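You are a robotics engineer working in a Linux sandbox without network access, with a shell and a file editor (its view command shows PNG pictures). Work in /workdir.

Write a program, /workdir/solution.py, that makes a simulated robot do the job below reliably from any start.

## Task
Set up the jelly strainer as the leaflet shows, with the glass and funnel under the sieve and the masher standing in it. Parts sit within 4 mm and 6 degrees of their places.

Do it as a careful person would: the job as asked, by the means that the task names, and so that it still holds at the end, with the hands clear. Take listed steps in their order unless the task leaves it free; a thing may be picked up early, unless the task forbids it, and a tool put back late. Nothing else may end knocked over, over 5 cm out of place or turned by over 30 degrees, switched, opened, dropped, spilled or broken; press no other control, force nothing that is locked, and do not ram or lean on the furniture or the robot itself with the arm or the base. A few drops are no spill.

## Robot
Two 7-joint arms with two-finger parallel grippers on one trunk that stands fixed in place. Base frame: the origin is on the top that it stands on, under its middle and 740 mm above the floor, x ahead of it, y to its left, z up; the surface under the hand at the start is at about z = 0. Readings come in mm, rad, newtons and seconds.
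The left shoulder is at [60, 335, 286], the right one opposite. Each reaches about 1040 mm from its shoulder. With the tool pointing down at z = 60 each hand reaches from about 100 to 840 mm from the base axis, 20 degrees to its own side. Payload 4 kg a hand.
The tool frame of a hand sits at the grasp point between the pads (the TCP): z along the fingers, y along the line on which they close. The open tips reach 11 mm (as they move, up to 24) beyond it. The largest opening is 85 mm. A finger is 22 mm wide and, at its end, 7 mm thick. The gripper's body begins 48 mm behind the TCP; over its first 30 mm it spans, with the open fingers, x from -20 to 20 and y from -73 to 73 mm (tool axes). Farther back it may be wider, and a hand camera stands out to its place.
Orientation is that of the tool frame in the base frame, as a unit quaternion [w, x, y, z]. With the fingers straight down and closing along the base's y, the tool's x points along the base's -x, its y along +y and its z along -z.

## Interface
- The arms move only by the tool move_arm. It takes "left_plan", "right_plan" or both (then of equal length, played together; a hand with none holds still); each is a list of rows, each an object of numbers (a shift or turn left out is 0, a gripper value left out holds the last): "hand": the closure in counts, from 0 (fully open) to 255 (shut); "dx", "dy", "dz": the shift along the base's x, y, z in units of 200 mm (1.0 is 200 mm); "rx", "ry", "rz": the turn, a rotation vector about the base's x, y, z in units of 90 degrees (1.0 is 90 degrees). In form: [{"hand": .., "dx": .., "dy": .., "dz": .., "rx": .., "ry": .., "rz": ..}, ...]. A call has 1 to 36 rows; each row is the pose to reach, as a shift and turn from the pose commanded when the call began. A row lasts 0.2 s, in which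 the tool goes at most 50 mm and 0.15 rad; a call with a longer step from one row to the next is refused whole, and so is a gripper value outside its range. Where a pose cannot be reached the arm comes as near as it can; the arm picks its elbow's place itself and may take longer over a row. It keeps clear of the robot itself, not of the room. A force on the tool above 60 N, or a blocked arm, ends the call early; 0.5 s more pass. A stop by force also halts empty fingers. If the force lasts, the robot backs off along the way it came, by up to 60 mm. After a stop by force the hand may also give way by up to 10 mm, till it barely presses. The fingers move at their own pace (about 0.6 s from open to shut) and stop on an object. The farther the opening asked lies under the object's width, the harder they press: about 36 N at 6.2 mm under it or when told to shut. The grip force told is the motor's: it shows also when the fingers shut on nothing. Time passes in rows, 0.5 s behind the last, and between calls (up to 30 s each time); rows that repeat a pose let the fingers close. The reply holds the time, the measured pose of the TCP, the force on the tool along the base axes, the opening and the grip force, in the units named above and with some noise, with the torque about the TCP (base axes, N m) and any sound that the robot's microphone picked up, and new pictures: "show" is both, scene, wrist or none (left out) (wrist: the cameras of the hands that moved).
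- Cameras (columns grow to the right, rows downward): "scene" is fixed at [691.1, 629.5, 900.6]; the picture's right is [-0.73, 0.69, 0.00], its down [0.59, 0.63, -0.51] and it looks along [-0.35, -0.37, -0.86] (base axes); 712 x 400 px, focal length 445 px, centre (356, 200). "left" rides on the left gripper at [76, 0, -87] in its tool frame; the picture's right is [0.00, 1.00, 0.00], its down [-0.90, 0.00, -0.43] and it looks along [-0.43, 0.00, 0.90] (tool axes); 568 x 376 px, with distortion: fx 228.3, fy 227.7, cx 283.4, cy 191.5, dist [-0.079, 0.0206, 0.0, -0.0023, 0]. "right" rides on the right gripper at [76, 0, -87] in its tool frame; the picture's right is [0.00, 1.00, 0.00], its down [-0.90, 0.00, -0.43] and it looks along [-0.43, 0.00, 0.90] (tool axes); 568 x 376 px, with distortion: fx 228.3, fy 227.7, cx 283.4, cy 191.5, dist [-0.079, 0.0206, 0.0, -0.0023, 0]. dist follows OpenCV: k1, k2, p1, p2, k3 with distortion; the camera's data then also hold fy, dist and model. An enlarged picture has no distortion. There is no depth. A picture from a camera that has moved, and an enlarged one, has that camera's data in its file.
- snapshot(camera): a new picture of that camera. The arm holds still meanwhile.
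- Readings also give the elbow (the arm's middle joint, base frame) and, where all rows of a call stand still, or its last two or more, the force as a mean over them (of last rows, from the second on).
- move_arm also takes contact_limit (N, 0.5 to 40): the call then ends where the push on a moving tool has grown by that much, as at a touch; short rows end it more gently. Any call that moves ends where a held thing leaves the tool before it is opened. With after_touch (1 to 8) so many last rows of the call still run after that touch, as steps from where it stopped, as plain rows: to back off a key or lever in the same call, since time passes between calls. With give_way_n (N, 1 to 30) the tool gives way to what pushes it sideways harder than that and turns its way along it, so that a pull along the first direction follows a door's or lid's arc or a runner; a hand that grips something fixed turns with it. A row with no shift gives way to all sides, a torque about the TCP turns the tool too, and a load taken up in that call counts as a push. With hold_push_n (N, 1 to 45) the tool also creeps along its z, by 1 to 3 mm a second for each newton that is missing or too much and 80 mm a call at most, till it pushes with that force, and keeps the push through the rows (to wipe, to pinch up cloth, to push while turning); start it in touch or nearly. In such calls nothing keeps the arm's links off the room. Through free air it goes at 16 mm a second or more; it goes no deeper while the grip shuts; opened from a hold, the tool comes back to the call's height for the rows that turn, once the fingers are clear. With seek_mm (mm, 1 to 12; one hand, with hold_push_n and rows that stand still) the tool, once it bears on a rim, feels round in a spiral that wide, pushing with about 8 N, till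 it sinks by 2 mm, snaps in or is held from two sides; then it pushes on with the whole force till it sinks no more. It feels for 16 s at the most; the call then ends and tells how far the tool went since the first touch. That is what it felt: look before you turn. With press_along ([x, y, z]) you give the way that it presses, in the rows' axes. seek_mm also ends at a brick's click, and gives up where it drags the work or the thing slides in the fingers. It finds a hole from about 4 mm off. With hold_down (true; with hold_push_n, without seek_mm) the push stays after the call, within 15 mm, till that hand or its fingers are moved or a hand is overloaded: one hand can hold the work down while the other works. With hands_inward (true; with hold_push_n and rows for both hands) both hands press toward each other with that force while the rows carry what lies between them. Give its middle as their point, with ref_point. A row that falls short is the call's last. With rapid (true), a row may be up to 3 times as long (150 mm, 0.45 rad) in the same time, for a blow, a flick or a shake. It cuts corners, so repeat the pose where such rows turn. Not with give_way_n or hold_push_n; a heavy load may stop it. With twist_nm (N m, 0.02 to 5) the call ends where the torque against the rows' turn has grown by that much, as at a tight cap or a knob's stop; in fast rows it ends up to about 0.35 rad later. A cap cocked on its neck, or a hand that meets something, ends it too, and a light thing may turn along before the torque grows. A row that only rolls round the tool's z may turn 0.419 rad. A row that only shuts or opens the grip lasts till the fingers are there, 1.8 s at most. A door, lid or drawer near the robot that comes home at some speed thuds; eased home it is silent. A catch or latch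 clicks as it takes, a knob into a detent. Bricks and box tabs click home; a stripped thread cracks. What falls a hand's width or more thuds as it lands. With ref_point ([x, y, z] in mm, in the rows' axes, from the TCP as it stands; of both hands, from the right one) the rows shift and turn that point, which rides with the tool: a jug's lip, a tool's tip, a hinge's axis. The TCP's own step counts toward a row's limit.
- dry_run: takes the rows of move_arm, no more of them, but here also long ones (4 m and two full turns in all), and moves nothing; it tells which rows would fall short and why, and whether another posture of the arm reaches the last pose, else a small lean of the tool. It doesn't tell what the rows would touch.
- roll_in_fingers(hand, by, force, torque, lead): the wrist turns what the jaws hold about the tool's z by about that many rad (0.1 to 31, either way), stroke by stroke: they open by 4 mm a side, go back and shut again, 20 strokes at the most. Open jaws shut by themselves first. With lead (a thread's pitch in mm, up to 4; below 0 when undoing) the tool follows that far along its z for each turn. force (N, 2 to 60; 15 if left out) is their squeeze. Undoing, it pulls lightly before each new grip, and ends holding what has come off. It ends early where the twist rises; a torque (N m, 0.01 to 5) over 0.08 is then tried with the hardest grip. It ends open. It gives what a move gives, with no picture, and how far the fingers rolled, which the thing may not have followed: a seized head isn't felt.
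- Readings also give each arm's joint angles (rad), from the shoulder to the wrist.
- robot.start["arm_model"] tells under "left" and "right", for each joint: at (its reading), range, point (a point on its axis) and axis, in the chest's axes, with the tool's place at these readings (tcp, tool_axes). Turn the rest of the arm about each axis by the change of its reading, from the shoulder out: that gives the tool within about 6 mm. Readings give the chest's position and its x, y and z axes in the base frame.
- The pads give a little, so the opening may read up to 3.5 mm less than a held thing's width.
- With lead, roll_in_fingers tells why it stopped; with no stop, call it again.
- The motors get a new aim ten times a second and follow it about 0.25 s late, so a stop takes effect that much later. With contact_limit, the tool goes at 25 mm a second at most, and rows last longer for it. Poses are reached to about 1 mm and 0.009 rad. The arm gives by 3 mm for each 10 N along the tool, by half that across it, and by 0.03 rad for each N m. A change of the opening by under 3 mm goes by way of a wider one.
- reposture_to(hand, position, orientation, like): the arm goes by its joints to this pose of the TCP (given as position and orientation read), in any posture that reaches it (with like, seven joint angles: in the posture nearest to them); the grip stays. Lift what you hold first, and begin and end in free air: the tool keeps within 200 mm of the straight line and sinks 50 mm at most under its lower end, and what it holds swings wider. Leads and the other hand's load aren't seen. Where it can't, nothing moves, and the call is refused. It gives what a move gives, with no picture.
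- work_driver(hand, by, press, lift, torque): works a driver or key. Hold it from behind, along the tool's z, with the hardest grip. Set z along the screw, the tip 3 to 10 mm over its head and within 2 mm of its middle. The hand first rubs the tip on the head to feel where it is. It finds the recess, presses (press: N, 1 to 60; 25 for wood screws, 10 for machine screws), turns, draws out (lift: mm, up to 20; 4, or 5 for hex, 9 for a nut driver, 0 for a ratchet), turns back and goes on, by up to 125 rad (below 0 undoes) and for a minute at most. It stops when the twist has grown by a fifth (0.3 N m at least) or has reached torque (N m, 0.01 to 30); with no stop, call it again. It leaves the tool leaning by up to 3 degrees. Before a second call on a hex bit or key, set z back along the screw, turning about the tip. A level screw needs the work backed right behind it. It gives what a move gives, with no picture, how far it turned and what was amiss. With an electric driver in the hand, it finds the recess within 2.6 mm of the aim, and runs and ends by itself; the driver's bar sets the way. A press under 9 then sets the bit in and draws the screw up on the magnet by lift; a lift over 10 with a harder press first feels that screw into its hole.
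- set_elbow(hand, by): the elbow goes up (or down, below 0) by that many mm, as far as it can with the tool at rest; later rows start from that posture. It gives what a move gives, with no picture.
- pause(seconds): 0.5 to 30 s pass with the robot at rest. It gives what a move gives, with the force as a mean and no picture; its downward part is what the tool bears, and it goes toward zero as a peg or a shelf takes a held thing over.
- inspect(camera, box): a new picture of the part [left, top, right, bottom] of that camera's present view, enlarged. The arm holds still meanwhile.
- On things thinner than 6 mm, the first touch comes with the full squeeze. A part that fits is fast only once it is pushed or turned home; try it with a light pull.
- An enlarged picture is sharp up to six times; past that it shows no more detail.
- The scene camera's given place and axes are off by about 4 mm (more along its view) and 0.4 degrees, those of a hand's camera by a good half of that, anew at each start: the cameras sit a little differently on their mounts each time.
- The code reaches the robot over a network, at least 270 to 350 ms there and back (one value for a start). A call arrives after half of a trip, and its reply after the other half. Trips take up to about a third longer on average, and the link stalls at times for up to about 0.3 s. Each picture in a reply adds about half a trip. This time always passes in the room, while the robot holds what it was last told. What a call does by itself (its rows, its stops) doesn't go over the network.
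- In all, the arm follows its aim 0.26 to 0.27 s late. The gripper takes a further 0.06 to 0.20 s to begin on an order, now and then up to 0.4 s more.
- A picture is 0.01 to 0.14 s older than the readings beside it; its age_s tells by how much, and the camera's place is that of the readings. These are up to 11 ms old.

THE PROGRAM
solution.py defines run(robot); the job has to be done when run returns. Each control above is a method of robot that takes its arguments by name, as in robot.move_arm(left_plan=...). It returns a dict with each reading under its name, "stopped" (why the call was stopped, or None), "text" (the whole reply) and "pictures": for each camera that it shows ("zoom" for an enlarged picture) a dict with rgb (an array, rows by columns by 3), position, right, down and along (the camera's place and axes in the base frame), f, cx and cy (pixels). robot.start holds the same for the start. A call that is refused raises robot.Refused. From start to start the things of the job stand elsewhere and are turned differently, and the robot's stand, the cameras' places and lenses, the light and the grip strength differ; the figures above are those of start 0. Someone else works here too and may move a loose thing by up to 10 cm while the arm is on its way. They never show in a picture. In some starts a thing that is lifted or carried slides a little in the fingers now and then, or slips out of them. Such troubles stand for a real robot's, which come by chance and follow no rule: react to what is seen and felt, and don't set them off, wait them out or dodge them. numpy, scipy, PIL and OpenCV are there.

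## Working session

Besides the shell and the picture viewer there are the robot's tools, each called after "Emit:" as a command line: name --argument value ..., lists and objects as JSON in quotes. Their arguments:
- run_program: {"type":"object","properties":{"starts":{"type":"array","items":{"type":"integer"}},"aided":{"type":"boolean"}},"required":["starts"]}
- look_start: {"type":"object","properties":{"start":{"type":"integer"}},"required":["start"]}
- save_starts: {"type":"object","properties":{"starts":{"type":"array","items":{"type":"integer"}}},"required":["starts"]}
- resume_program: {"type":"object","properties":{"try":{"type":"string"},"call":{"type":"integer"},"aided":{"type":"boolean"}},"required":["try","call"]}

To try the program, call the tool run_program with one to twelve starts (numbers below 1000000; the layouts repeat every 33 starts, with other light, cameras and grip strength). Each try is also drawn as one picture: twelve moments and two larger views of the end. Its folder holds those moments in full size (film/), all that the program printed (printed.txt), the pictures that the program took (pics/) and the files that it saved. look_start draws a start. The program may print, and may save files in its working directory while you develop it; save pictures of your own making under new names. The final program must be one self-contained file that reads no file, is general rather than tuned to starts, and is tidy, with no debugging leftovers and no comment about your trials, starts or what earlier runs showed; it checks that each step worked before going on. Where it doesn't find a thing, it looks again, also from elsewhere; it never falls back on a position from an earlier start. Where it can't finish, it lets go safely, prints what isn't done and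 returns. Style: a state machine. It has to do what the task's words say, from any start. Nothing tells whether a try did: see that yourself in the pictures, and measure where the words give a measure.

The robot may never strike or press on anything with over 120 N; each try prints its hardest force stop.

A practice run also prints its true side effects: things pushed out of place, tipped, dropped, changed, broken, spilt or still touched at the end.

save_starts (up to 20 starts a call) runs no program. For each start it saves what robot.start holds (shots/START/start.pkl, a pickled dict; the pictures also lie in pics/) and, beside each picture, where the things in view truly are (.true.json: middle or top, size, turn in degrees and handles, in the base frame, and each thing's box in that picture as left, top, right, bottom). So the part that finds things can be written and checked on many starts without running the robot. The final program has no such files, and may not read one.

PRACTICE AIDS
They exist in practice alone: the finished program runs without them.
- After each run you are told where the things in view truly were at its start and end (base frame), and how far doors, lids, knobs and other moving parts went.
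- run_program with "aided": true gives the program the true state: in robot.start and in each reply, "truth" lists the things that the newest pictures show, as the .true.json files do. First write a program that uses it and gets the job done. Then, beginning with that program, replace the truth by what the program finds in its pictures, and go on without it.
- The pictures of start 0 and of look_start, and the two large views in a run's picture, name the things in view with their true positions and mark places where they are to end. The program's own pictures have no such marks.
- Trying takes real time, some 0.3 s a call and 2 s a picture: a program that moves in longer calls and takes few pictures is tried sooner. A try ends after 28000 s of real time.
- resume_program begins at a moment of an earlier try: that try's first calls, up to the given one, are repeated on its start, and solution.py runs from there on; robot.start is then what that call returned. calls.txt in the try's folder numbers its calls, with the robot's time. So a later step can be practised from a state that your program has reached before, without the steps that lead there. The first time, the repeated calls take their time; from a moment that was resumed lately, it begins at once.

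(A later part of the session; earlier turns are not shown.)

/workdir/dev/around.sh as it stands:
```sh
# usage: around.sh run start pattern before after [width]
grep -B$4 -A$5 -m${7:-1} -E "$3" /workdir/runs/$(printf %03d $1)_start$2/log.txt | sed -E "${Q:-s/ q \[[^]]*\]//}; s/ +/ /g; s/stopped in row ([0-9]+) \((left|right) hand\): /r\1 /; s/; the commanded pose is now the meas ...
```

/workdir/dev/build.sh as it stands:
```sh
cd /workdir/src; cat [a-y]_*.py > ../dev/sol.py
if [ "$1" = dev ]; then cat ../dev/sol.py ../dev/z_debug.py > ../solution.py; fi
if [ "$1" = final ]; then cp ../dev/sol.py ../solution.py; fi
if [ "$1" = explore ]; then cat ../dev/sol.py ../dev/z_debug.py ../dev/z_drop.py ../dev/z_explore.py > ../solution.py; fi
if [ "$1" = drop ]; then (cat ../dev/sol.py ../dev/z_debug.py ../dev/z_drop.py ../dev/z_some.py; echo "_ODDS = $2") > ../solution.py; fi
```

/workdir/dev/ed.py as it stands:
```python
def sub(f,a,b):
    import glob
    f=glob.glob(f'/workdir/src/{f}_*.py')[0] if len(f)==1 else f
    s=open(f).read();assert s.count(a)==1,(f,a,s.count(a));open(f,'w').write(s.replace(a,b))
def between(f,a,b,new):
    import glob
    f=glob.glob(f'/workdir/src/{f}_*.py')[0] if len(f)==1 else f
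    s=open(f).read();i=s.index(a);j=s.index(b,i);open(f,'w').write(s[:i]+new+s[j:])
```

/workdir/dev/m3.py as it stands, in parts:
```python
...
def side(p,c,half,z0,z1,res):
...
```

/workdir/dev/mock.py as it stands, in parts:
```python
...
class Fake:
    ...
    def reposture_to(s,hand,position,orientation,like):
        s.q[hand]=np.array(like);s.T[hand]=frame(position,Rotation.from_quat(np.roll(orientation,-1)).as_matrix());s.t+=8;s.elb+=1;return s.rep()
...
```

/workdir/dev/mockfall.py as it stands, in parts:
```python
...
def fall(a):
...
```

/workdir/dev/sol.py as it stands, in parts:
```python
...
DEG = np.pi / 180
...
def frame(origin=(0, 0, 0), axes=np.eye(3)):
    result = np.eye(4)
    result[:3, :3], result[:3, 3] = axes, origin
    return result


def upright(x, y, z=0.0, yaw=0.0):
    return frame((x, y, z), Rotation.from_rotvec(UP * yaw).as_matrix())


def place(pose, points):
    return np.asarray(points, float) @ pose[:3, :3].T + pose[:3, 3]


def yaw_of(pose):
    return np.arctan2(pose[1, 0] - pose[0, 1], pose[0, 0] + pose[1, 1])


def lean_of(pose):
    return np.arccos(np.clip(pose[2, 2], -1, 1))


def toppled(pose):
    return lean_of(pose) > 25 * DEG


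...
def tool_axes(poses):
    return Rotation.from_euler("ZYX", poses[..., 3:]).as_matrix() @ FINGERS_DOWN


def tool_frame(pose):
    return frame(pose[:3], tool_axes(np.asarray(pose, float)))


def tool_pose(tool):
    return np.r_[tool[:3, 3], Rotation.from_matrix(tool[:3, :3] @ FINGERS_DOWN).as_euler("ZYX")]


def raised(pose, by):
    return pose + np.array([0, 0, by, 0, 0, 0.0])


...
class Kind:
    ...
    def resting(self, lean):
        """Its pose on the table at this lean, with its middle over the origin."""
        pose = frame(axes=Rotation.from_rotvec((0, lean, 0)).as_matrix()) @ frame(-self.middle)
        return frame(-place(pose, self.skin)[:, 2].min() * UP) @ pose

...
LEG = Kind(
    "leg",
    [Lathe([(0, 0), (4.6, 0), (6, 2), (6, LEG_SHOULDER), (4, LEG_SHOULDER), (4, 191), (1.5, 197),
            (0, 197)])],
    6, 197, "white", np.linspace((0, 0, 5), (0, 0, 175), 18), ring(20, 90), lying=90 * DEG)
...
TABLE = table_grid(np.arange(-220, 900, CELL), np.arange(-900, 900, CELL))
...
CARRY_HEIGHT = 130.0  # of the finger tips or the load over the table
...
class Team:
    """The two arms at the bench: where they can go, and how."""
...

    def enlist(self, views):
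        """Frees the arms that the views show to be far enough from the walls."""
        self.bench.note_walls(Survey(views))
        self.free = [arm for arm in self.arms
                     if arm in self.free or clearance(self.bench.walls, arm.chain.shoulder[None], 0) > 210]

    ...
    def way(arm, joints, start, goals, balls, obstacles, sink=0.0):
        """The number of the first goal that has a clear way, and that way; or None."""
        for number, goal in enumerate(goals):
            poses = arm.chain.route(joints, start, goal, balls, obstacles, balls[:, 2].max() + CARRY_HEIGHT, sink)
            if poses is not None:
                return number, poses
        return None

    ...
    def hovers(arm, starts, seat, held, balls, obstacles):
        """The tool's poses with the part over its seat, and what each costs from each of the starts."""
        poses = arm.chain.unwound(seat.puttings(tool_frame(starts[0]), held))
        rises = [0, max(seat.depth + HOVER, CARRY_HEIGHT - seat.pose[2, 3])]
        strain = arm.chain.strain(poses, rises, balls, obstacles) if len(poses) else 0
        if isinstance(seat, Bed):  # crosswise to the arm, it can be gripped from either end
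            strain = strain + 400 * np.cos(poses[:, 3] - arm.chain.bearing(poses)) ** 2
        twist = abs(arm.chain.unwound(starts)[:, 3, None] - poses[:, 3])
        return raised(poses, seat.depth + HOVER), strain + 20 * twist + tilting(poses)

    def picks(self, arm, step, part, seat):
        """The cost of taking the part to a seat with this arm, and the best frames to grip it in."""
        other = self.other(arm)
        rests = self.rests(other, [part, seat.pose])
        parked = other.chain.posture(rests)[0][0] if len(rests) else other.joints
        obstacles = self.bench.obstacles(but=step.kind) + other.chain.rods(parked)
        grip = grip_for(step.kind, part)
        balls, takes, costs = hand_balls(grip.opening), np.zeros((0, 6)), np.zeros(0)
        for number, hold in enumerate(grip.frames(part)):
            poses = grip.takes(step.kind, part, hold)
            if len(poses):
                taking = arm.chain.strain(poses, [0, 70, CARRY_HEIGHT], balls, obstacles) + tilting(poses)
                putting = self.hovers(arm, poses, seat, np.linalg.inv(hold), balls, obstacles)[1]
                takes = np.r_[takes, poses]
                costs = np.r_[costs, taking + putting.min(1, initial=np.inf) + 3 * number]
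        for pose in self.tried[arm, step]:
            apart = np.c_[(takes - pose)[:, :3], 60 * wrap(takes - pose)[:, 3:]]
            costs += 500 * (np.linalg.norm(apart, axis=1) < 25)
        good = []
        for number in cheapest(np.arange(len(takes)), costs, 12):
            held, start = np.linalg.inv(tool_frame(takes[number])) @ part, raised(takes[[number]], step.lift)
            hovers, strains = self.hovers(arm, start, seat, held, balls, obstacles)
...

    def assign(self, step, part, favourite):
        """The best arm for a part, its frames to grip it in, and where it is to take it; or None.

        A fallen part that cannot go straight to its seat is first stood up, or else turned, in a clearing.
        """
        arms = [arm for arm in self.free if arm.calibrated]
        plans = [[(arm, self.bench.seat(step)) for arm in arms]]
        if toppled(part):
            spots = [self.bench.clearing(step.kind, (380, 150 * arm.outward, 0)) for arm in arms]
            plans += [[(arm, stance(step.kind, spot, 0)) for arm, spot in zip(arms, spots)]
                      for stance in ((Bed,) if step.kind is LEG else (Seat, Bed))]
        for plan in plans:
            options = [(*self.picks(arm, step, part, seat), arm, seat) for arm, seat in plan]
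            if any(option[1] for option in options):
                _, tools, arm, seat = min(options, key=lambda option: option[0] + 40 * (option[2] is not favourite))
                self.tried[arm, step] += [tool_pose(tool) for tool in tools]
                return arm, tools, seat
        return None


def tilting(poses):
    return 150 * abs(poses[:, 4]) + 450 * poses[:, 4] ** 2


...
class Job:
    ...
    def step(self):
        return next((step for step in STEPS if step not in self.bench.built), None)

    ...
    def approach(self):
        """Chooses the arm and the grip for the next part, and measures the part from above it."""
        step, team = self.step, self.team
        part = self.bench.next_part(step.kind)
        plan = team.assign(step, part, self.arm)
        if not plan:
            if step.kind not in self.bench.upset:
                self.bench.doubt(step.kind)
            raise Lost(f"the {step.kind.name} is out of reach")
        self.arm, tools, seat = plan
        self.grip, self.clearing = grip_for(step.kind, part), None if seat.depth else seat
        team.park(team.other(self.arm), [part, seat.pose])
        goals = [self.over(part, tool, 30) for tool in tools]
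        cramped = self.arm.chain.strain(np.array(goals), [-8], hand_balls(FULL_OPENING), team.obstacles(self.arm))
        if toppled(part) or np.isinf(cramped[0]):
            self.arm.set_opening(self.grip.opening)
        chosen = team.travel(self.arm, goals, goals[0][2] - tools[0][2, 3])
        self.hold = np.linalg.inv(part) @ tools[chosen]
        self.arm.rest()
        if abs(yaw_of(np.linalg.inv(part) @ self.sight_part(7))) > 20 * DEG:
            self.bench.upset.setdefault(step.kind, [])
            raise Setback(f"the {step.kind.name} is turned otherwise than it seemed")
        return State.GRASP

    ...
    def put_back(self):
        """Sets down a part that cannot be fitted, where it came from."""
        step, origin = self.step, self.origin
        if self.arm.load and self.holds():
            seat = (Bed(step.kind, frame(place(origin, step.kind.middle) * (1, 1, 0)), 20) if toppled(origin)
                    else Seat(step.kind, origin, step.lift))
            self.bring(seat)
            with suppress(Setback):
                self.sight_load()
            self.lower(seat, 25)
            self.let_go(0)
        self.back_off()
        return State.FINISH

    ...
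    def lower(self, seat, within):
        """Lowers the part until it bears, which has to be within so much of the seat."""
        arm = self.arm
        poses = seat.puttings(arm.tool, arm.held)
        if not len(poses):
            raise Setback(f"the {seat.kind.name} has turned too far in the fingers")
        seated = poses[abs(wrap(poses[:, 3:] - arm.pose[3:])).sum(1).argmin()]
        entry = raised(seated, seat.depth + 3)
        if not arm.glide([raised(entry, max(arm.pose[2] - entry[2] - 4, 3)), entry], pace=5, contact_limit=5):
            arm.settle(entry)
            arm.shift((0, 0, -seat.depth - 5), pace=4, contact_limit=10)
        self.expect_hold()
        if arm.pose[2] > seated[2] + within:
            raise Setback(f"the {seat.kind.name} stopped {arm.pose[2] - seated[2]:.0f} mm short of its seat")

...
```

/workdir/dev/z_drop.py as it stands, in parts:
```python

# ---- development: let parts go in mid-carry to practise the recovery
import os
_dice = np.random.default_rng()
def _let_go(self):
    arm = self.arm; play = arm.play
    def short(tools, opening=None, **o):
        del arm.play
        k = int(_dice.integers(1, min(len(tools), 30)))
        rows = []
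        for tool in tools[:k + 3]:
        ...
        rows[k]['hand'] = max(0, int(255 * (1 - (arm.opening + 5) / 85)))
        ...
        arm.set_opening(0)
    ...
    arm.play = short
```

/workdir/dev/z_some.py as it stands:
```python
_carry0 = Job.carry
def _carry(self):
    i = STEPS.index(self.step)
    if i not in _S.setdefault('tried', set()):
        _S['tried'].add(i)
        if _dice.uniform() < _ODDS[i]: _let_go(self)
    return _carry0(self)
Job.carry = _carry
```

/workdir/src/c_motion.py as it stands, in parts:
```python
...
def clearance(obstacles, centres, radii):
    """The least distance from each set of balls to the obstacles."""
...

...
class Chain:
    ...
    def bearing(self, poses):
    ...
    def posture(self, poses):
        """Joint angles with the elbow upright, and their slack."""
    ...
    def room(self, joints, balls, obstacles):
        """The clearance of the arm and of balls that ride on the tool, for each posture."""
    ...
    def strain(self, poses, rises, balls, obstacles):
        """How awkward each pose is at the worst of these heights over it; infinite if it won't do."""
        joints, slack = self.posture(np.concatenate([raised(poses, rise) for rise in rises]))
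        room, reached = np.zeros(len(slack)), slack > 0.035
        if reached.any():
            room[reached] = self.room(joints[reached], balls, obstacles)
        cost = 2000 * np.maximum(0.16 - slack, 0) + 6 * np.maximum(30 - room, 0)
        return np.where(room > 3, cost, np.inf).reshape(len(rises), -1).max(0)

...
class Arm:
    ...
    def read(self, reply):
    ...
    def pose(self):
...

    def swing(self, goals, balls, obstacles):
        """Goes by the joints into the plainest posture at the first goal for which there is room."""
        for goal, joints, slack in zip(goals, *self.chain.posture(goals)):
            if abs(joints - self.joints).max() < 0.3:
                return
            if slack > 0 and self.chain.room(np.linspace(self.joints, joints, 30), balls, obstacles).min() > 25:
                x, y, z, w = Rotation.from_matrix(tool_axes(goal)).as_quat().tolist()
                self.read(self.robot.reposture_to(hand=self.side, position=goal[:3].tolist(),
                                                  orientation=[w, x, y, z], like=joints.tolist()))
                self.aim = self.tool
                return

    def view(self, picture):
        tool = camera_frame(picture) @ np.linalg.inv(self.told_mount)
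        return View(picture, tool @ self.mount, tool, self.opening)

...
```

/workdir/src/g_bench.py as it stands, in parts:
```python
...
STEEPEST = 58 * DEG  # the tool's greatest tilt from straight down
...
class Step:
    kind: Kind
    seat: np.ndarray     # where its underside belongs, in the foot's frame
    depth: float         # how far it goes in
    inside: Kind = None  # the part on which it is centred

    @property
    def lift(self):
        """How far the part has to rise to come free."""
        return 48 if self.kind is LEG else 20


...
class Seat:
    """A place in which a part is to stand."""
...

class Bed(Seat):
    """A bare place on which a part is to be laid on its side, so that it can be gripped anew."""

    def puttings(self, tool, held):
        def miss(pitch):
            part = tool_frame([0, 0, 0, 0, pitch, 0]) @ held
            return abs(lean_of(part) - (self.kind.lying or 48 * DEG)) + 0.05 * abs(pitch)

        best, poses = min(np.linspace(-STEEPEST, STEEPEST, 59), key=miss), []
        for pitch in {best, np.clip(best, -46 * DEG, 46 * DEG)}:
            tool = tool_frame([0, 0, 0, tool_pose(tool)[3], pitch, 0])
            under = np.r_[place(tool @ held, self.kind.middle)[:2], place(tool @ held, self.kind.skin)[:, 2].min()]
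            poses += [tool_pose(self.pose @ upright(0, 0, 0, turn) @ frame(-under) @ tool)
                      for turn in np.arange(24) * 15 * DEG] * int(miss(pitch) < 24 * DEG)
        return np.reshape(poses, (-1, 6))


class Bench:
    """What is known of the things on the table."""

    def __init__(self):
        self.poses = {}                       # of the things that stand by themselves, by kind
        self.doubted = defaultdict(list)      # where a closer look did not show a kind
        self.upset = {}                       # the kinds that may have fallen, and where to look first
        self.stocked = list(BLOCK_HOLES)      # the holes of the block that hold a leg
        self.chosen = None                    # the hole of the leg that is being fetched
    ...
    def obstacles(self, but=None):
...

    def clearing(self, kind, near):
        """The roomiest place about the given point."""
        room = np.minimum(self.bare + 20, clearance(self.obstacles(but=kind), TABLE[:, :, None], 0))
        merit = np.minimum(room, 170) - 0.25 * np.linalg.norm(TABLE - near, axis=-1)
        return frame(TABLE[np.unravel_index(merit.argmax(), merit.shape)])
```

```bash
cd /workdir/dev; python story.py 26 228 | sed -E 's/AUD[0-9]+ m[^;]*; //g' | cut -c1-1100; sed -n '/SETBACK stopped in row 8/,/CHECK glass/p' ../runs/026_start228/log.txt | sed -n '/LAY_DOWN/,/SETBACK/p' | sed -E 's/ q \[[^]]*\]//; s/ +/ /g; s/stopped in row ([0-9]+) \((left|right) hand\): /r\1 /; s/; the commanded pose.*//; s/the force on the tool changed by as much as was asked/TOUCH/; s/cpu [0-9]+//; s/\{.contact_limit.: ([0-9]+)\}/cl\1/; s/,//g' | cut -c1-140
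```

```text
== 026_start228
<47 CAR: row 8 (right hand): held thing left tool> EXA20 m.74 l92 e? @252,189,28; APP21 m.78 l92 e? d1; GRA22 m.71 l92 e? d0; LAY23 m.64 l90 e? d1; <91 LAY: glass had to be put down for a new grip> EXA24 m.69 l92 e? @374,-57,27; APP25 m.73 l92 e? d0; GRA26 m.62 l92 e? d0; LAY27 m.73 l90 e? d0; <138 LAY: glass had to be put down for a new grip> EXA28 m.70 l92 e? @373,-56,27; APP29 m.54 l92 e? d1; GRA30 m.52 l92 e? d0; LAY31 m.63 l93 e? d2; <185 LAY: glass had to be put down for a new grip> EXA32 m.68 l92 e? @254,492,28; APP33 m.72 l92 e? d1; GRA34 m.76 l92 e? d0; INS35 m.82 l0 e? d1; CHE37 m.57 l0 e? d2; 
<238 APP: funnel is not where it was> EXA42 m.69 l0 e? @-7,116,0; APP43 m.68 l0 e? d0; GRA44 m.70 l0 e? d0; INS45 m.79 l0 e? d1; CHE47 m.81 l0 e? d1; 
<379 INS: hoop stopped 6 mm short of its seat> INS70 m.82 l0 e? d6; CHE72 m.79 l0 e? d1; 
[84 216] LAY_DOWN glass 
[85 216] fit 23 glass m0.64 n84 [369.94 -57.04 56.32] d [-0.02 0.58 -0.27] [0.32 0.28 0.1 ] lean 90.2
[86 220] move r 6 cl5 [393.1 -86.2 40.7] F [0.3 -0.7 -1.5] w 52.7 33.1 
[87 221] move r 2 cl6 [393.2 -87.9 40.8] F [1.2 -0.6 -1.1] w 52.7 32.7 
[88 223] move r 3 cl10 [393.9 -88.6 36.1] F [0.0 -1.3 1.4] w 52.7 32.5 
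[89 224] move r 2 [393.9 -88.7 35.1] F [-0.6 -0.4 0.4] w 67.6 0.2 
[90 226] move r 5 [377.7 -69.4 93.0] F [-0.1 -0.2 0.8] w 67.6 0.2 
[91 227] move r 2 [377.7 -69.2 93.1] F [0.3 0.0 -0.1] w 85.0 0.1 
[91 227] SETBACK the glass had to be put down for a new grip
[130 326] LAY_DOWN glass 
[131 326] fit 27 glass m0.73 n154 [371.11 -59.45 56.06] d [ 0.27 0.19 -0.19] [-0.15 -0.12 -0.2 ] lean 89.8
[132 330] move r 6 cl5 [396.7 -91.3 41.9] F [-0.3 0.3 -0.2] w 53.8 33.1 
[133 331] move r 2 cl6 [396.5 -92.7 43.3] F [-0.6 0.2 -0.9] w 53.8 32.3 
[134 332] move r 2 cl6 [396.3 -92.2 40.8] F [0.3 0.0 -1.0] w 53.8 32.6 
[135 334] move r 3 cl10 [396.8 -92.1 37.0] F [-0.1 -0.5 2.6] w 53.8 32.3 
[136 336] move r 2 [396.8 -92.2 36.9] F [-1.0 -0.1 0.0] w 68.8 0.0 
[137 337] move r 4 [398.5 -90.8 92.1] F [-1.0 0.4 -0.6] w 68.8 0.0 
[138 339] move r 2 [398.5 -91.0 91.8] F [-0.8 -1.2 1.4] w 85.1 0.0 
[138 339] SETBACK the glass had to be put down for a new grip
[176 438] LAY_DOWN glass 
[177 438] fit 31 glass m0.63 n221 [255.7 492.13 55.95] d [ 0.1 -1.26 1.67] [3.52 0.5 0.39] lean 93.1
[178 442] move l 6 cl5 [260.7 456.0 41.1] F [-0.9 -0.8 -0.7] w 53.4 31.9 
[179 443] move l 2 cl6 [261.1 457.8 44.2] F [-0.2 0.8 -1.4] w 53.4 31.7 
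[180 444] move l 2 cl6 [258.5 457.7 43.5] F [0.6 -0.9 -0.5] w 53.4 32.2 
[181 446] move l 2 cl6 [259.2 456.3 43.2] F [0.5 -0.4 -1.6] w 53.4 32.2 
[182 447] move l 3 cl10 [259.6 455.5 40.0] F [-0.6 -0.7 3.0] w 53.4 31.9 
[183 448] move l 2 [259.6 455.2 38.9] F [-0.2 0.4 0.2] w 68.6 0.1 
[184 450] move l 4 [257.4 471.1 92.1] F [0.4 0.1 0.4] w 68.6 0.0 
[185 452] move l 2 [257.5 471.2 92.1] F [-0.4 0.1 0.3] w 85.1 0.1 
[185 452] SETBACK the glass had to be put down for a new grip
```

```bash
cd /workdir/dev; for s in 220 224 229; do sh around.sh 26 $s "SETBACK the leg stopped" 7 10 110 | grep -v -E "RECOVER|CARRY"; echo; done; sh around.sh 26 223 "SETBACK the glass" 6 10 110 | grep -v -E "RECOVER|CARRY"; sh around.sh 26 224 "SETBACK the sieve stop" 6 10 110 | grep -v -E "RECOVER|CARRY"
```

```text
[121 270] move l 15 [320.7 290.1 235.0] F [-0.2 0.2 -0.8] w 11.8 31.8 
[122 272] INSERT leg 
[123 272] fit 40 leg m0.83 n72 [320.91 290.21 74.93] d [ 0.15 0.77 -0.17] [ 0.13 -0. 0. ] lean 0.2
[124 272] fit 41 foot m0.77 n141 [384.95 259.46 0. ] d [0.32 0.04 0. ] [ 0. 0. -0.05] lean 0.0
[125 275] move l 6 cl5 [320.9 290.2 210.5] F [-0.7 -0.7 -0.7] w 11.8 31.9 
[126 277] move l 2 cl6 [321.7 288.9 210.6] F [-0.5 -0.1 -0.3] w 11.8 31.7 
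[127 278] move l 11 cl10 [322.5 288.7 206.4] F [-0.7 -0.7 -0.1] w 11.8 31.5 r4 TOUCH; the commanded pose now l
[127 278] SETBACK the leg stopped 33 mm short of its seat
[128 281] move l 6 [321.6 289.0 246.4] F [-0.4 -0.1 -0.3] w 11.8 31.6 
[129 283] move l 6 [319.7 289.4 236.2] F [0.5 -0.1 -0.3] w 11.8 32.2 
[130 284] INSERT leg 
[131 284] fit 42 leg m0.84 n73 [319.63 289.17 75.25] d [-1.17 -0.42 -0.19] [-0.05 0.44 -0. ] lean 0.2
[132 284] fit 43 foot m0.79 n146 [384.93 259.31 0. ] d [-0.02 -0.15 0. ] [ 0. 0. -0.01] lean 0.0
[133 288] move l 6 cl5 [320.3 289.4 210.4] F [0.0 -0.5 -0.8] w 11.8 31.8 
[134 290] move l 2 cl6 [322.0 289.3 211.4] F [-0.2 -0.2 -0.9] w 11.8 32.2 
[135 291] move l 2 cl6 [320.5 289.4 210.4] F [0.3 0.4 -0.7] w 11.8 31.9 

[97 206] move l 9 [275.5 10.5 232.9] F [0.7 0.2 -0.5] w 11.9 39.7 
[98 208] INSERT leg 
[99 208] fit 30 leg m0.84 n76 [275.59 10.72 74.29] d [-0.19 -0.16 0.2 ] [ 0.1 -0.29 0.01] lean 0.4
[100 208] fit 31 foot m0.79 n186 [207.01 18.45 0. ] d [-0.29 -0.5 0. ] [ 0. 0. -0.07] lean 0.0
[101 211] move l 7 cl5 [276.9 11.0 209.8] F [0.8 -1.1 -0.2] w 11.9 39.1 
[102 213] move l 2 cl6 [278.1 10.4 208.3] F [0.1 0.3 0.3] w 11.9 39.7 
[103 214] move l 11 cl10 [278.9 9.4 205.5] F [-1.0 0.5 0.2] w 11.9 39.3 r4 TOUCH; the commanded pose now lies 
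[103 214] SETBACK the leg stopped 34 mm short of its seat
[104 216] move l 6 [278.2 10.2 245.9] F [0.6 0.6 -0.5] w 11.9 39.2 
[105 219] move l 6 [275.9 9.8 234.6] F [0.6 0.7 -1.0] w 11.9 39.8 
[106 220] INSERT leg 
[107 220] fit 32 leg m0.85 n74 [272.72 11.54 75.74] d [-0.43 0.63 -0.18] [ 0.32 0.2 -0. ] lean 0.9
[108 220] fit 33 foot m0.79 n191 [207.02 17.96 0. ] d [ 0.01 -0.49 0. ] [ 0. 0. -0.01] lean 0.0
[109 224] move l 6 cl5 [277.0 9.5 210.5] F [1.5 -1.6 -0.4] w 11.9 39.8 
[110 225] move l 2 cl6 [278.1 9.7 209.3] F [0.0 0.4 -0.7] w 11.9 40.1 
[111 228] move l 11 cl10 [277.8 10.3 171.8] F [-0.4 0.1 5.2] w 11.9 39.7 

[142 291] INSERT leg 
[143 291] fit 40 leg m0.91 n72 [278.36 274.21 75.62] d [-0.79 0.27 0.02] [-0.13 0. 0.01] lean 0.2
[144 291] fit 41 foot m0.77 n187 [310.24 335.29 0. ] d [ 0.55 -0.04 0. ] [ 0. 0. -0.06] lean 0.0
[145 295] move l 7 cl5 [279.6 271.8 210.2] F [0.2 0.2 -1.2] w 11.9 36.0 
[146 296] move l 2 cl6 [279.7 271.7 210.3] F [0.2 0.6 -0.3] w 11.9 35.7 
[147 298] move l 2 cl6 [278.7 270.9 209.7] F [0.6 -0.1 -0.2] w 11.9 35.8 
[148 299] move l 11 cl10 [278.4 269.6 207.2] F [-0.2 0.0 0.2] w 11.9 35.6 r4 TOUCH; the commanded pose now lie
[148 299] SETBACK the leg stopped 34 mm short of its seat
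[149 302] move l 6 [277.4 270.3 247.5] F [-0.7 0.3 0.1] w 11.9 35.5 
[150 304] move l 6 [277.4 273.4 236.5] F [-0.1 -0.2 -1.0] w 11.9 35.5 
[151 305] INSERT leg 
[152 305] fit 42 leg m0.91 n71 [276.42 274.3 76.14] d [-0.46 -0.43 -0.08] [-0.09 0.15 -0. ] lean 0.3
[153 305] fit 43 foot m0.76 n189 [310.19 335.57 0. ] d [-0.05 0.28 0. ] [0. 0. 0.03] lean 0.0
[154 309] move l 6 cl5 [278.1 273.1 210.2] F [-0.7 -0.6 0.4] w 11.9 35.0 
[155 310] move l 2 cl6 [278.5 271.0 211.2] F [0.5 0.8 -1.0] w 11.9 35.3 
[156 312] move l 2 cl6 [279.0 272.4 209.7] F [-0.3 -0.6 0.7] w 11.9 35.7 

[47 115] move l 9 [326.7 303.7 122.9] F [0.4 -0.3 -1.3] w 53.6 22.0 
[48 116] INSERT glass 
[49 116] fit 20 glass m0.66 n125 [326.95 305.48 74.97] d [0.39 0.87 1.57] [-0.07 0.33 0. ] lean 0.3
[50 116] fit 21 foot m0.92 n150 [329.27 306.95 0. ] d [-0.41 1.34 0. ] [ 0. 0. -0.01] lean 0.0
[51 120] move l 7 cl5 [328.6 305.6 97.2] F [-0.4 1.8 -1.8] w 53.6 21.4 
[52 124] move l 11 cl10 [329.4 305.9 64.4] F [1.1 1.0 1.1] w 53.6 22.1 r11 TOUCH; the commanded pose now lies 
[52 124] SETBACK the glass stopped 3 mm short of its seat
[53 126] move l 6 [329.1 305.6 104.1] F [0.0 0.1 -0.8] w 53.6 21.6 
[54 128] move l 4 [325.6 307.5 123.1] F [0.6 0.0 -0.7] w 53.6 21.0 
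[55 129] INSERT glass 
[56 129] fit 22 glass m0.66 n127 [321.75 307.6 71.35] d [-3.91 -1.36 -3.72] [-1.01 5.11 -0.1 ] lean 5.8
[57 129] fit 23 foot m0.90 n153 [329.21 306.77 0. ] d [-0.06 -0.18 0. ] [ 0. 0. -0.02] lean 0.0
[58 133] move l 6 cl5 [326.9 305.3 100.6] F [-0.8 0.3 -1.6] w 53.6 21.6 
[59 134] move l 2 cl6 [328.3 306.1 101.7] F [0.3 -0.6 -1.8] w 53.6 21.4 
[60 137] move l 11 cl10 [328.8 305.2 62.6] F [-0.9 -0.1 -2.3] w 53.6 21.7 
[245 516] fit 69 sieve m0.65 n127 [199.01 13.39 228.82] d [-9.55 -2.89 -7.72] [-4.25 3.05 2.55] lean 5.3
[246 516] fit 70 foot m0.00 n0 [208.23 18.77 0. ] d [0. 0. 0.] [0. 0. 0.] lean 0.0
[247 520] move r 6 cl5 [177.3 -19.9 316.1] F [-0.6 -0.9 -1.8] w 3.6 36.0 
[248 521] move r 2 cl6 [178.1 -16.6 316.7] F [-0.3 0.0 -1.4] w 3.6 35.5 
[249 522] move r 2 cl6 [177.1 -17.6 316.8] F [-0.5 -0.5 -1.9] w 3.6 36.2 
[250 528] move r 21 cl10 [176.9 -17.1 244.9] F [0.9 0.0 1.9] w 2.9 35.4 r21 TOUCH; the commanded pose now lies
[250 528] SETBACK the sieve stopped 4 mm short of its seat
[251 530] move r 6 [176.3 -17.3 284.8] F [-0.1 0.1 -1.0] w 3.1 35.1 
[252 532] move r 6 [177.1 -18.6 341.3] F [0.2 -0.4 -1.2] w 3.1 34.5 
[253 534] INSERT sieve 
[254 534] fit 71 sieve m0.66 n122 [202.18 13.5 230.25] d [-5.37 -4.64 -7.87] [-3.89 2.38 1.97] lean 4.6
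[255 534] fit 72 foot m0.81 n21 [208.51 19.22 0. ] d [0.28 0.44 0. ] [ 0. 0. -0.03] lean 0.0
[256 537] move r 6 cl5 [178.8 -20.1 320.1] F [1.4 0.3 -1.2] w 3.1 34.5 
[257 538] move r 2 cl6 [178.0 -21.4 322.6] F [-0.1 -0.2 -0.7] w 3.1 35.0 
[258 540] move r 2 cl6 [179.5 -21.5 321.4] F [1.7 0.1 -1.0] w 3.1 34.7 
```

```bash
cd /workdir/dev; cat > e1.py <<'E'
from ed import *
between('c','''    def swing(self''','''    def view(self''','''    def swing(self, goals, balls, obstacles):
        """Goes by the joints into the plainest posture at the first goal to which there is a way."""
        for goal, joints, slack in zip(goals, *self.chain.posture(goals)):
            if abs(joints - self.joints).max() < 0.3:
                return
            if slack > 0 and self.chain.room(np.linspace(self.joints, joints, 30), balls, obstacles).min() > 25:
                x, y, z, w = Rotation.from_matrix(tool_axes(goal)).as_quat().tolist()
                with suppress(self.robot.Refused):
                    self.read(self.robot.reposture_to(hand=self.side, position=goal[:3].tolist(),
                                                      orientation=[w, x, y, z], like=joints.tolist()))
                    self.aim = self.tool
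                    return

''')
E
python e1.py; sh build.sh dev; cat mockfall.py
```

```text
from mock import *
def fall(a):
    n,i,lean=a;T=trial(n,-1);rng=np.random.default_rng(n*10+i);step=STEPS[i];k=step.kind
    R=Fake(n);J=R.job=Job(R);B=J.bench
    B.built={s:s.seat for s in STEPS[:i]};B.stocked=B.stocked[:max(0,min(3,4-i))];B.poses={a:b[0] for a,b in T.items() if a in B.sought() and a is not k}
    src=T[BLOCK if k is LEG else k][0][:3,3]
    for _ in range(999):
        c=src+rng.uniform(0,1)*(T[FOOT][0][:3,3]-src)+rng.normal(0,70,3);p=upright(c[0],c[1],0,rng.uniform(0,7))@k.resting(lean*DEG if lean else k.lying)
        if clearance(B.obstacles()+[Rod((60,y,0),(60,y,99),50) for y in(330,-330)],place(p,k.skin),0)>.5 and c[0]>0:break
    T[k]=[p];B.upset[k]=[]
    sol.fit_fallen=lambda v,k,g,o:Fit(g,.9*bool(v),99)
    used=[];g=J.grasp;lg=J.let_go
    def grasp(): used.append(J.arm.side[0]+f'{J.arm.pose[4]/DEG:.0f}');return g()
    def let_go(b): used.append(f'>{J.arm.pose[4]/DEG:.0f}');lg(b);T[k]=[frame(2*UP)@B.poses[k]]
    J.grasp=grasp;J.let_go=let_go;ns=J.next_step;J.next_step=lambda:State.DONE if step in B.built else ns()
    for arm in J.team.free:arm.calibrated=True
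    o=io.StringIO();t=time.time()
    with contextlib.redirect_stdout(o):J.run()
    return f"{n} {k.name}{i} {'OK' if step in B.built else 'FAIL'} {c[:2].round()} {yaw_of(p)/DEG:.0f} {' '.join(used)} cpu{time.time()-t:.0f} "+o.getvalue().replace(f'lay_down: the {k.name} had to be put down for a new grip\n','').replace('\n','; ')[:90]
if __name__=='__main__':
    from multiprocessing import Pool
    with Pool(2) as P:
        for r in P.imap(fall,eval(sys.argv[1])):print(r,flush=True)
```

```bash
cd /workdir/dev; OMP_NUM_THREADS=1 timeout 570 python mockfall.py "[(n,0,0) for n in range(33)]" > /tmp/mf0.txt 2>&1; cut -c1-130 /tmp/mf0.txt
```

```text
0 glass0 FAIL [405.  54.] -67  cpu18 approach: the glass is out of reach; approach: the glass is out of reach; approach: the gl
1 glass0 OK [478. 334.] 24 l0 >0 l45 >-45 cpu7 
2 glass0 OK [ 26. 134.] -81 r0 >0 r45 >-45 cpu7 
3 glass0 FAIL [ 172. -170.] -123 r-17 >-16 r-1 >0 r0 >0 r-17 >-16 r35 >34 r-34 >-34 r34 >34 r34 >34 cpu21 Not in place: glass, fun
4 glass0 OK [184.  52.] 19 r34 >-56 cpu3 
5 glass0 OK [613. 442.] -171 l45 >-45 cpu3 
6 glass0 OK [431. 260.] -162 r-34 >56 cpu3 
7 glass0 OK [214. 209.] -63 r34 >-56 cpu4 
8 glass0 OK [356. -41.] 62 l34 >-56 cpu4 
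9 glass0 OK [489.  35.] 48 l34 >-56 cpu2 
10 glass0 OK [296. 369.] -127 r45 >-45 cpu3 
11 glass0 OK [252. 273.] 179 r0 >0 r45 >-45 cpu10 OOR [ 0.88  0.37 -0.23  2.25 -2.2   0.31 -0.53] [212.09 156.28 189.08   1.55  -0
12 glass0 OK [216. 283.] -101 r34 >-56 cpu8 carry: the right arm has no clear way; OOR [ 1.    0.73 -0.44  1.83  1.59  0.22 -1.4 ]
13 glass0 FAIL [465. -72.] -58  cpu20 approach: the glass is out of reach; approach: the glass is out of reach; approach: the gl
14 glass0 OK [479. 437.] -136 l34 >-56 cpu8 
15 glass0 FAIL [107. 211.] 151 r-17 >-16 r-1 >0 r0 >0 r45 >44 r-33 >-34 r0 >0 r45 >44 r16 >16 cpu34 Not in place: glass, funnel, l
16 glass0 OK [296. 193.] -175 r34 >-56 cpu3 
17 glass0 OK [550. 203.] 75 l0 >0 l45 >-45 cpu9 
18 glass0 OK [497. 580.] 81 l45 >-45 cpu4 
19 glass0 OK [127. 189.] 39 r-34 >56 cpu4 
20 glass0 OK [373. 394.] -45 l34 >-56 cpu4 
21 glass0 OK [334. 136.] -110 l45 >-45 cpu4 
22 glass0 OK [330. 100.] -25 l-45 >45 cpu4 
23 glass0 OK [ 420. -116.] 161 r45 >-45 cpu3 
24 glass0 OK [255.  60.] -102 l-45 >45 cpu4 
25 glass0 OK [358. 499.] 0 l34 >-56 cpu2 
26 glass0 OK [365.  -3.] 158 r34 >-56 cpu4 
27 glass0 OK [420.   1.] 55 l45 >-45 cpu3 
28 glass0 OK [266. 419.] 8 l-34 >56 cpu2 
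29 glass0 OK [161. -25.] -4 l34 >-56 cpu3 
30 glass0 OK [185. 155.] 167 r34 >-56 cpu2 
31 glass0 OK [470. 211.] -92 l34 >-56 cpu2 
32 glass0 OK [54. 91.] 123 r0 >0 r45 >-45 cpu7 
```

```bash
cd /workdir/dev; OMP_NUM_THREADS=1 timeout 280 python mockfall.py "[(n,7,0) for n in range(33)]" > /tmp/mf7.txt 2>&1; awk '$3=="FAIL" || NF>12' /tmp/mf7.txt | cut -c1-150; wc -l /tmp/mf7.txt;  OMP_NUM_THREADS=1 timeout 290 python mockfall.py "[(n,3,0) for n in range(0,33,2)]" > /tmp/mf3.txt 2>&1; awk '$3=="FAIL" || NF>12' /tmp/mf3.txt | cut -c1-150; wc -l /tmp/mf3.txt
```

```text
0 masher7 OK [302.  73.] 37 l5 >4 l-4 >-4 r-4 >-4 r38 >-56 l0 >0 cpu20 
1 masher7 OK [171.  24.] 6 r12 >12 r-39 >56 r0 >0 cpu13 
2 masher7 OK [ 186. -115.] 121 l5 >4 l-38 >56 l-0 >0 cpu11 
3 masher7 FAIL [ 393. -148.] 124 r29 >28 r-6 >-4 r-30 >-28 r39 >40 r-40 >-40 r5 >4 r-4 >-4 r-4 >-4 cpu20 Not in place: masher; 
5 masher7 OK [378. 113.] 135 l5 >4 l-38 >56 l0 >0 cpu10 
7 masher7 FAIL [237. 214.] 128 r5 >4 r-4 >-4 r-30 >-28 l6 >4 l-4 >-4 r30 >28 r-23 >-22 r40 >40 cpu36 Not in place: masher; 
9 masher7 OK [329.  10.] 72 l5 >4 l-38 >56 l0 >0 cpu10 
11 masher7 FAIL [295.  76.] -154  cpu17 approach: the masher is out of reach; approach: the masher is out of reach; approach: the 
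12 masher7 OK [431.  75.] 19 l-5 >-4 r-38 >56 r0 >0 cpu11 
15 masher7 OK [ 181. -169.] 133 l-5 >-4 l-4 >-4 r13 >12 r39 >-56 r0 >0 cpu21 
18 masher7 OK [474. 161.] -18 l-5 >-4 l-38 >56 l0 >0 cpu12 
20 masher7 OK [400. 309.] 25 l-5 >-4 l-38 >56 l0 >0 cpu12 
21 masher7 OK [ 389. -167.] 8 r-5 >-4 r-4 >-4 l4 >4 l38 >-56 l0 >0 cpu22 
24 masher7 OK [ 332. -148.] 61 r-12 >-12 r-39 >56 r0 >0 cpu14 
25 masher7 OK [203. 211.] -2 r5 >4 r-38 >56 l12 >12 cpu10 
26 masher7 FAIL [338.  49.] 132 l-29 >-28 l-6 >-4 l-30 >-28 l39 >40 l-40 >-40 l5 >4 l-4 >-4 l-4 >-4 cpu29 Not in place: masher; 
27 masher7 OK [112. -91.] -121 l-5 >-4 l-38 >56 r0 >0 cpu12 
30 masher7 FAIL [351. -54.] 93  cpu17 approach: the masher is out of reach; approach: the masher is out of reach; approach: the 
31 masher7 OK [433. 158.] 132 l5 >4 l-38 >56 l0 >0 cpu12 
33 /tmp/mf7.txt
8 leg3 OK [243. 150.] 137 r0 >0 r0 >0 r45 >-45 cpu19 
20 leg3 OK [370. 276.] -85 l0 >0 l-0 >0 l0 >0 l0 >0 r-17 >-16 r46 >-45 cpu45 
26 leg3 FAIL [472. 168.] 129  cpu45 approach: the leg is out of reach; approach: the leg is out of reach; approach: the leg is
32 leg3 OK [234. 259.] 81 r0 >0 r0 >0 l0 >0 l45 >-45 cpu32 
17 /tmp/mf3.txt
```

```bash
cd /workdir/dev; mkdir -p /workdir/dev/bak1; cp ../src/*.py bak1/; cat > e1.py <<'E'
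from ed import *
between('g','''class Bed(Seat):''','''class Bench:''','''class Bed(Seat):
    """A bare place on which a part is to be laid on its side, with its top toward the frame's x."""

    def puttings(self, tool, held):
        def miss(pitch):
            part = tool_frame([0, 0, 0, 0, pitch, 0]) @ held
            return abs(lean_of(part) - (self.kind.lying or 48 * DEG)) + 0.05 * abs(pitch)

        best, poses = min(np.linspace(-STEEPEST, STEEPEST, 59), key=miss), []
        for pitch in {best, np.clip(best, -46 * DEG, 46 * DEG)}:
            tool = tool_frame([0, 0, 0, 0, pitch, 0])
            tool = np.linalg.inv(ground_under(self.kind, tool @ held)) @ tool
            poses += [tool_pose(self.pose @ upright(0, 0, 0, turn * DEG) @ tool)
                      for turn in (0, 8, -8) if miss(pitch) < 24 * DEG]
        return np.reshape(poses, (-1, 6))


def ground_under(kind, part):
    """The level frame on which a toppled part lies, with x toward its top."""
    x, y, _ = place(part, kind.middle)
    return upright(x, y, place(part, kind.skin)[:, 2].min(), np.arctan2(part[1, 2], part[0, 2]))


''')
s=open('/workdir/src/g_bench.py').read();i=s.index('    def clearing(self')
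open('/workdir/src/g_bench.py','w').write(s[:i]+'''    def clearings(self, kind, count):
        """The roomiest places in front of the robot."""
        room = np.minimum(self.bare + 20, clearance(self.obstacles(but=kind), TABLE[:, :, None], 0))
        merit = np.minimum(room, 170) - 0.15 * np.linalg.norm(TABLE - (380, 0, 0), axis=-1)
        merit[room < max(kind.radius, kind.height / 2) + 15] = -np.inf
        spots = []
        while len(spots) < count and np.isfinite(merit.max()):
            spots.append(frame(TABLE[np.unravel_index(merit.argmax(), merit.shape)]))
            merit[np.linalg.norm(TABLE - spots[-1][:3, 3], axis=-1) < 130] = -np.inf
        return spots
''')
sub('h','''        if isinstance(seat, Bed):  # crosswise to the arm, it can be gripped from either end
            strain = strain + 400 * np.cos(poses[:, 3] - arm.chain.bearing(poses)) ** 2
''','')
between('h','''    def assign(self''','''def tilting''','''    def seats(self, arms, step, part):
        """Where a part may be taken, the best place first.

        A fallen part may also be stood up in a clearing, or laid there so that it can be set upright.
        """
        kind, final = step.kind, self.bench.seat(step)
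        yield final
        spots = self.bench.clearings(kind, 4) if toppled(part) else []
        yield from (Seat(kind, spot, 0) for spot in spots if kind is not LEG)
        for spot, turn in product(spots, (90, -90, 45, -45, 135, -135, 0, 180)):
            bed = Bed(kind, spot @ upright(0, 0, 0, turn * DEG), 0)
            lying, onward = bed.pose @ kind.resting(kind.lying), final if kind is LEG else Seat(kind, spot, 0)
            if any(self.picks(arm, step, lying, onward)[1] for arm in arms):
                yield bed

    def assign(self, step, part, favourite):
        """The best arm for a part, its frames to grip it in, and where it is to take it; or None."""
        arms = [arm for arm in self.free if arm.calibrated]
        for seat in islice(self.seats(arms, step, part), 14):
            options = [(*self.picks(arm, step, part, seat), arm) for arm in arms]
            if any(option[1] for option in options):
                _, tools, arm = min(options, key=lambda option: option[0] + 40 * (option[2] is not favourite))
                self.tried[arm, step] += [tool_pose(tool) for tool in tools]
                return arm, tools, seat
        return None


''')
sub('i','''            seat = (Bed(step.kind, frame(place(origin, step.kind.middle) * (1, 1, 0)), 20) if toppled(origin)
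''','''            seat = (Bed(step.kind, ground_under(step.kind, origin), 20) if toppled(origin)
''')
E
python e1.py; sh build.sh; OMP_NUM_THREADS=1 timeout 570 python mockfall.py "[(n,i,0) for i in (0,7) for n in range(33)]" > /tmp/mg.txt 2>&1; awk '$3=="FAIL" || gsub(/>/,">")>($2=="glass0"?2:3)' /tmp/mg.txt | cut -c1-150; wc -l /tmp/mg.txt
```

```text
0 glass0 FAIL [405.  54.] -67  cpu109 approach: the glass is out of reach; approach: the glass is out of reach; approach: the gl
1 glass0 FAIL [478. 334.] 24  cpu163 approach: the glass is out of reach; approach: the glass is out of reach; approach: the gl
13 glass0 FAIL [465. -72.] -58  cpu102 approach: the glass is out of reach; approach: the glass is out of reach; approach: the gl
32 glass0 FAIL [54. 91.] 123  cpu108 approach: the glass is out of reach; approach: the glass is out of reach; approach: the gl
11 masher7 FAIL [295.  76.] -154  cpu89 approach: the masher is out of reach; approach: the masher is out of reach; approach: the 
63 /tmp/mg.txt
```

```bash
cd /workdir/dev; cat > mf2.py <<'E'
from mockfall import *
op=Team.picks;cnt=[0]
def picks(self,arm,step,part,seat):
    r=op(self,arm,step,part,seat);cnt[0]+=1
    print(arm.side[0],part[:2,3].round(),type(seat).__name__,seat.pose[:2,3].round(),round(yaw_of(seat.pose)/DEG),len(r[1]),end=' | ')
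    if cnt[0]>44: raise SystemExit
    return r
Team.picks=picks
print(fall(eval(sys.argv[1])))
E
OMP_NUM_THREADS=1 python mf2.py "(32,0,0)" | cut -c1-2500
```

```text
(no output)
```

```bash
cd /workdir/dev; sed -i "s/end=' | ')/end=' | ',file=sys.stderr)/" mf2.py; OMP_NUM_THREADS=1 python mf2.py "(32,0,0)" 2>&1 | sed 's/\. */ /g' | cut -c1-2000
```

```text
l [76 59 ] Seat [258 2 ] 1 0 | r [76 59 ] Seat [258 2 ] 1 0 | l [76 59 ] Seat [490 380 ] 0 0 | r [76 59 ] Seat [490 380 ] 0 0 | l [76 59 ] Seat [620 355 ] 0 0 | r [76 59 ] Seat [620 355 ] 0 0 | l [76 59 ] Seat [380 450 ] 0 0 | r [76 59 ] Seat [380 450 ] 0 0 | l [76 59 ] Seat [840 -70 ] 0 0 | r [76 59 ] Seat [840 -70 ] 0 0 | l [490 341 ] Seat [490 380 ] 0 0 | r [490 341 ] Seat [490 380 ] 0 0 | l [490 419 ] Seat [490 380 ] 0 3 | l [76 59 ] Bed [490 380 ] -90 0 | r [76 59 ] Bed [490 380 ] -90 0 | l [462 352 ] Seat [490 380 ] 0 3 | l [76 59 ] Bed [490 380 ] 45 0 | r [76 59 ] Bed [490 380 ] 45 0 | l [462 408 ] Seat [490 380 ] 0 1 | l [76 59 ] Bed [490 380 ] -45 0 | r [76 59 ] Bed [490 380 ] -45 0 | l [518 352 ] Seat [490 380 ] 0 0 | r [518 352 ] Seat [490 380 ] 0 0 | l [518 408 ] Seat [490 380 ] 0 1 | l [76 59 ] Bed [490 380 ] -135 0 | r [76 59 ] Bed [490 380 ] -135 0 | l [451 380 ] Seat [490 380 ] 0 1 | l [76 59 ] Bed [490 380 ] 0 0 | r [76 59 ] Bed [490 380 ] 0 0 | l [529 380 ] Seat [490 380 ] 0 1 | l [76 59 ] Bed [490 380 ] 180 0 | r [76 59 ] Bed [490 380 ] 180 0 | l [620 316 ] Seat [620 355 ] 0 3 | l [76 59 ] Bed [620 355 ] 90 0 | r [76 59 ] Bed [620 355 ] 90 0 | l [620 394 ] Seat [620 355 ] 0 0 | r [620 394 ] Seat [620 355 ] 0 0 | l [592 327 ] Seat [620 355 ] 0 0 | r [592 327 ] Seat [620 355 ] 0 0 | l [592 383 ] Seat [620 355 ] 0 1 | l [76 59 ] Bed [620 355 ] -45 0 | r [76 59 ] Bed [620 355 ] -45 0 | l [648 327 ]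 Seat [620 355 ] 0 0 | r [648 327 ] Seat [620 355 ] 0 0 | l [648 383 ] Seat [620 355 ] 0 3 | 
```

```bash
cd /workdir/dev; cat > e1.py <<'E'
from ed import *
s=open('/workdir/src/g_bench.py').read();i=s.index('    def clearings(self')
open('/workdir/src/g_bench.py','w').write(s[:i]+'''    def clearings(self, kind, points):
        """The roomiest place about each of the points, each apart from the others."""
        room = np.minimum(self.bare + 20, clearance(self.obstacles(but=kind), TABLE[:, :, None], 0))
        for point in points:
            merit = np.minimum(room, 170) - 0.25 * np.linalg.norm(TABLE - point, axis=-1)
            merit[room < max(kind.radius, kind.height / 2)] = -np.inf
            if np.isfinite(merit.max()):
                spot = TABLE[np.unravel_index(merit.argmax(), merit.shape)]
                room[np.linalg.norm(TABLE - spot, axis=-1) < 130] = 0
                yield frame(spot)
''')
between('h','''    def seats(self''','''def tilting''','''    def seats(self, step, part):
        """Where a part may go, the best first: a fallen one may be stood up or turned in a clearing."""
        yield self.bench.seat(step)
        if toppled(part):
            points = [(380, aside * arm.outward, 0) for aside in (100, 300) for arm in self.ready]
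            spots = list(self.bench.clearings(step.kind, points))
            yield from (Seat(step.kind, spot, 0) for spot in spots if step.kind is not LEG)
            for turn, spot in product((90, -90, 45, -45, 135, -135, 0, 180), spots):
                yield Bed(step.kind, spot @ upright(0, 0, 0, turn * DEG), 0)

    def leads_on(self, step, bed):
        """Whether a part that lies on the bed can be set upright from there."""
        lying = bed.pose @ step.kind.resting(step.kind.lying)
        seat = self.bench.seat(step) if step.kind is LEG else Seat(step.kind, bed.pose, 0)
        return any(self.picks(arm, step, lying, seat)[1] for arm in self.ready)

    def assign(self, step, part, favourite):
        """The best arm for a part, its frames to grip it in, and where it is to take it; or None."""
        makeshift = None
        for seat in self.seats(step, part):
            options = [(*self.picks(arm, step, part, seat), arm) for arm in self.ready]
            if any(option[1] for option in options):
                _, tools, arm = min(options, key=lambda option: option[0] + 40 * (option[2] is not favourite))
                if not isinstance(seat, Bed) or self.leads_on(step, seat):
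                    return arm, tools, seat
                makeshift = makeshift or (arm, tools, seat)
        return makeshift


''')
sub('h','''    def enlist(self''','''    @property
    def ready(self):
        return [arm for arm in self.free if arm.calibrated]

    def enlist(self''')
sub('h','''            if len(poses):
                taking = arm.chain.strain(poses, [0, 70, CARRY_HEIGHT], balls, obstacles) + tilting(poses)
                putting''','''            taking = arm.chain.strain(poses, [0, 70, CARRY_HEIGHT], balls, obstacles) + tilting(poses)
            if np.isfinite(taking).any():
                putting''')
sub('h','''        strain = arm.chain.strain(poses, rises, balls, obstacles) if len(poses) else 0
''','''        strain = arm.chain.strain(poses, rises, balls, obstacles)
''')
sub('c','''        joints, slack = self.posture(np.concatenate([raised(poses, rise) for rise in rises]))
''','''        if not len(poses):
            return np.zeros(0)
        joints, slack = self.posture(np.concatenate([raised(poses, rise) for rise in rises]))
''')
sub('i','''        self.arm, tools, seat = plan
''','''        self.arm, tools, seat = plan
        team.tried[self.arm, step] += [tool_pose(tool) for tool in tools]
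''')
E
python e1.py; sh build.sh; (OMP_NUM_THREADS=1 nohup python mockfall.py "[(n,i,0) for i in (0,7) for n in range(33)]+[(n,3,0) for n in range(0,33,2)]+[(n,i,l) for i,l in ((1,0),(6,0),(1,180),(6,180),(5,180)) for n in range(1,33,4)]" > /tmp/mg.txt 2>&1 &) ; sleep 570; wc -l /tmp/mg.txt
```

```text
116 /tmp/mg.txt
```

```bash
for i in $(seq 57); do pgrep -f mockfall.py >/dev/null || break; sleep 10; done; wc -l /tmp/mg.txt;  awk '$3=="FAIL" || gsub(/>/,">")>($2~/glass|leg/?2:3) || /;/' /tmp/mg.txt | cut -c1-130
```

```text
123 /tmp/mg.txt
0 glass0 FAIL [405.  54.] -67  cpu52 approach: the glass is out of reach; approach: the glass is out of reach; approach: the gl
12 glass0 OK [216. 283.] -101 r34 >-56 cpu6 carry: the right arm has no clear way; OOR [ 1.    0.73 -0.44  1.83  1.59  0.22 -1.4 ]
13 glass0 FAIL [465. -72.] -58  cpu49 approach: the glass is out of reach; approach: the glass is out of reach; approach: the gl
11 masher7 FAIL [295.  76.] -154  cpu43 approach: the masher is out of reach; approach: the masher is out of reach; approach: the 
30 masher7 FAIL [351. -54.] 93  cpu44 approach: the masher is out of reach; approach: the masher is out of reach; approach: the 
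26 leg3 FAIL [472. 168.] 129  cpu144 approach: the leg is out of reach; approach: the leg is out of reach; approach: the leg is
9 sieve6 OK [ 303. -252.] 144 l-33 >34 cpu26 carry: the left arm has no clear way; carry: the left arm has no clear way; carry: th
5 hoop5 OK [192. 207.] 0 r56 >-58 l-42 >24 cpu13 carry: the right arm has no clear way; 
9 hoop5 FAIL [ 165. -276.] 0  cpu72 approach: the hoop is out of reach; approach: the hoop is out of reach; approach: the hoop
```

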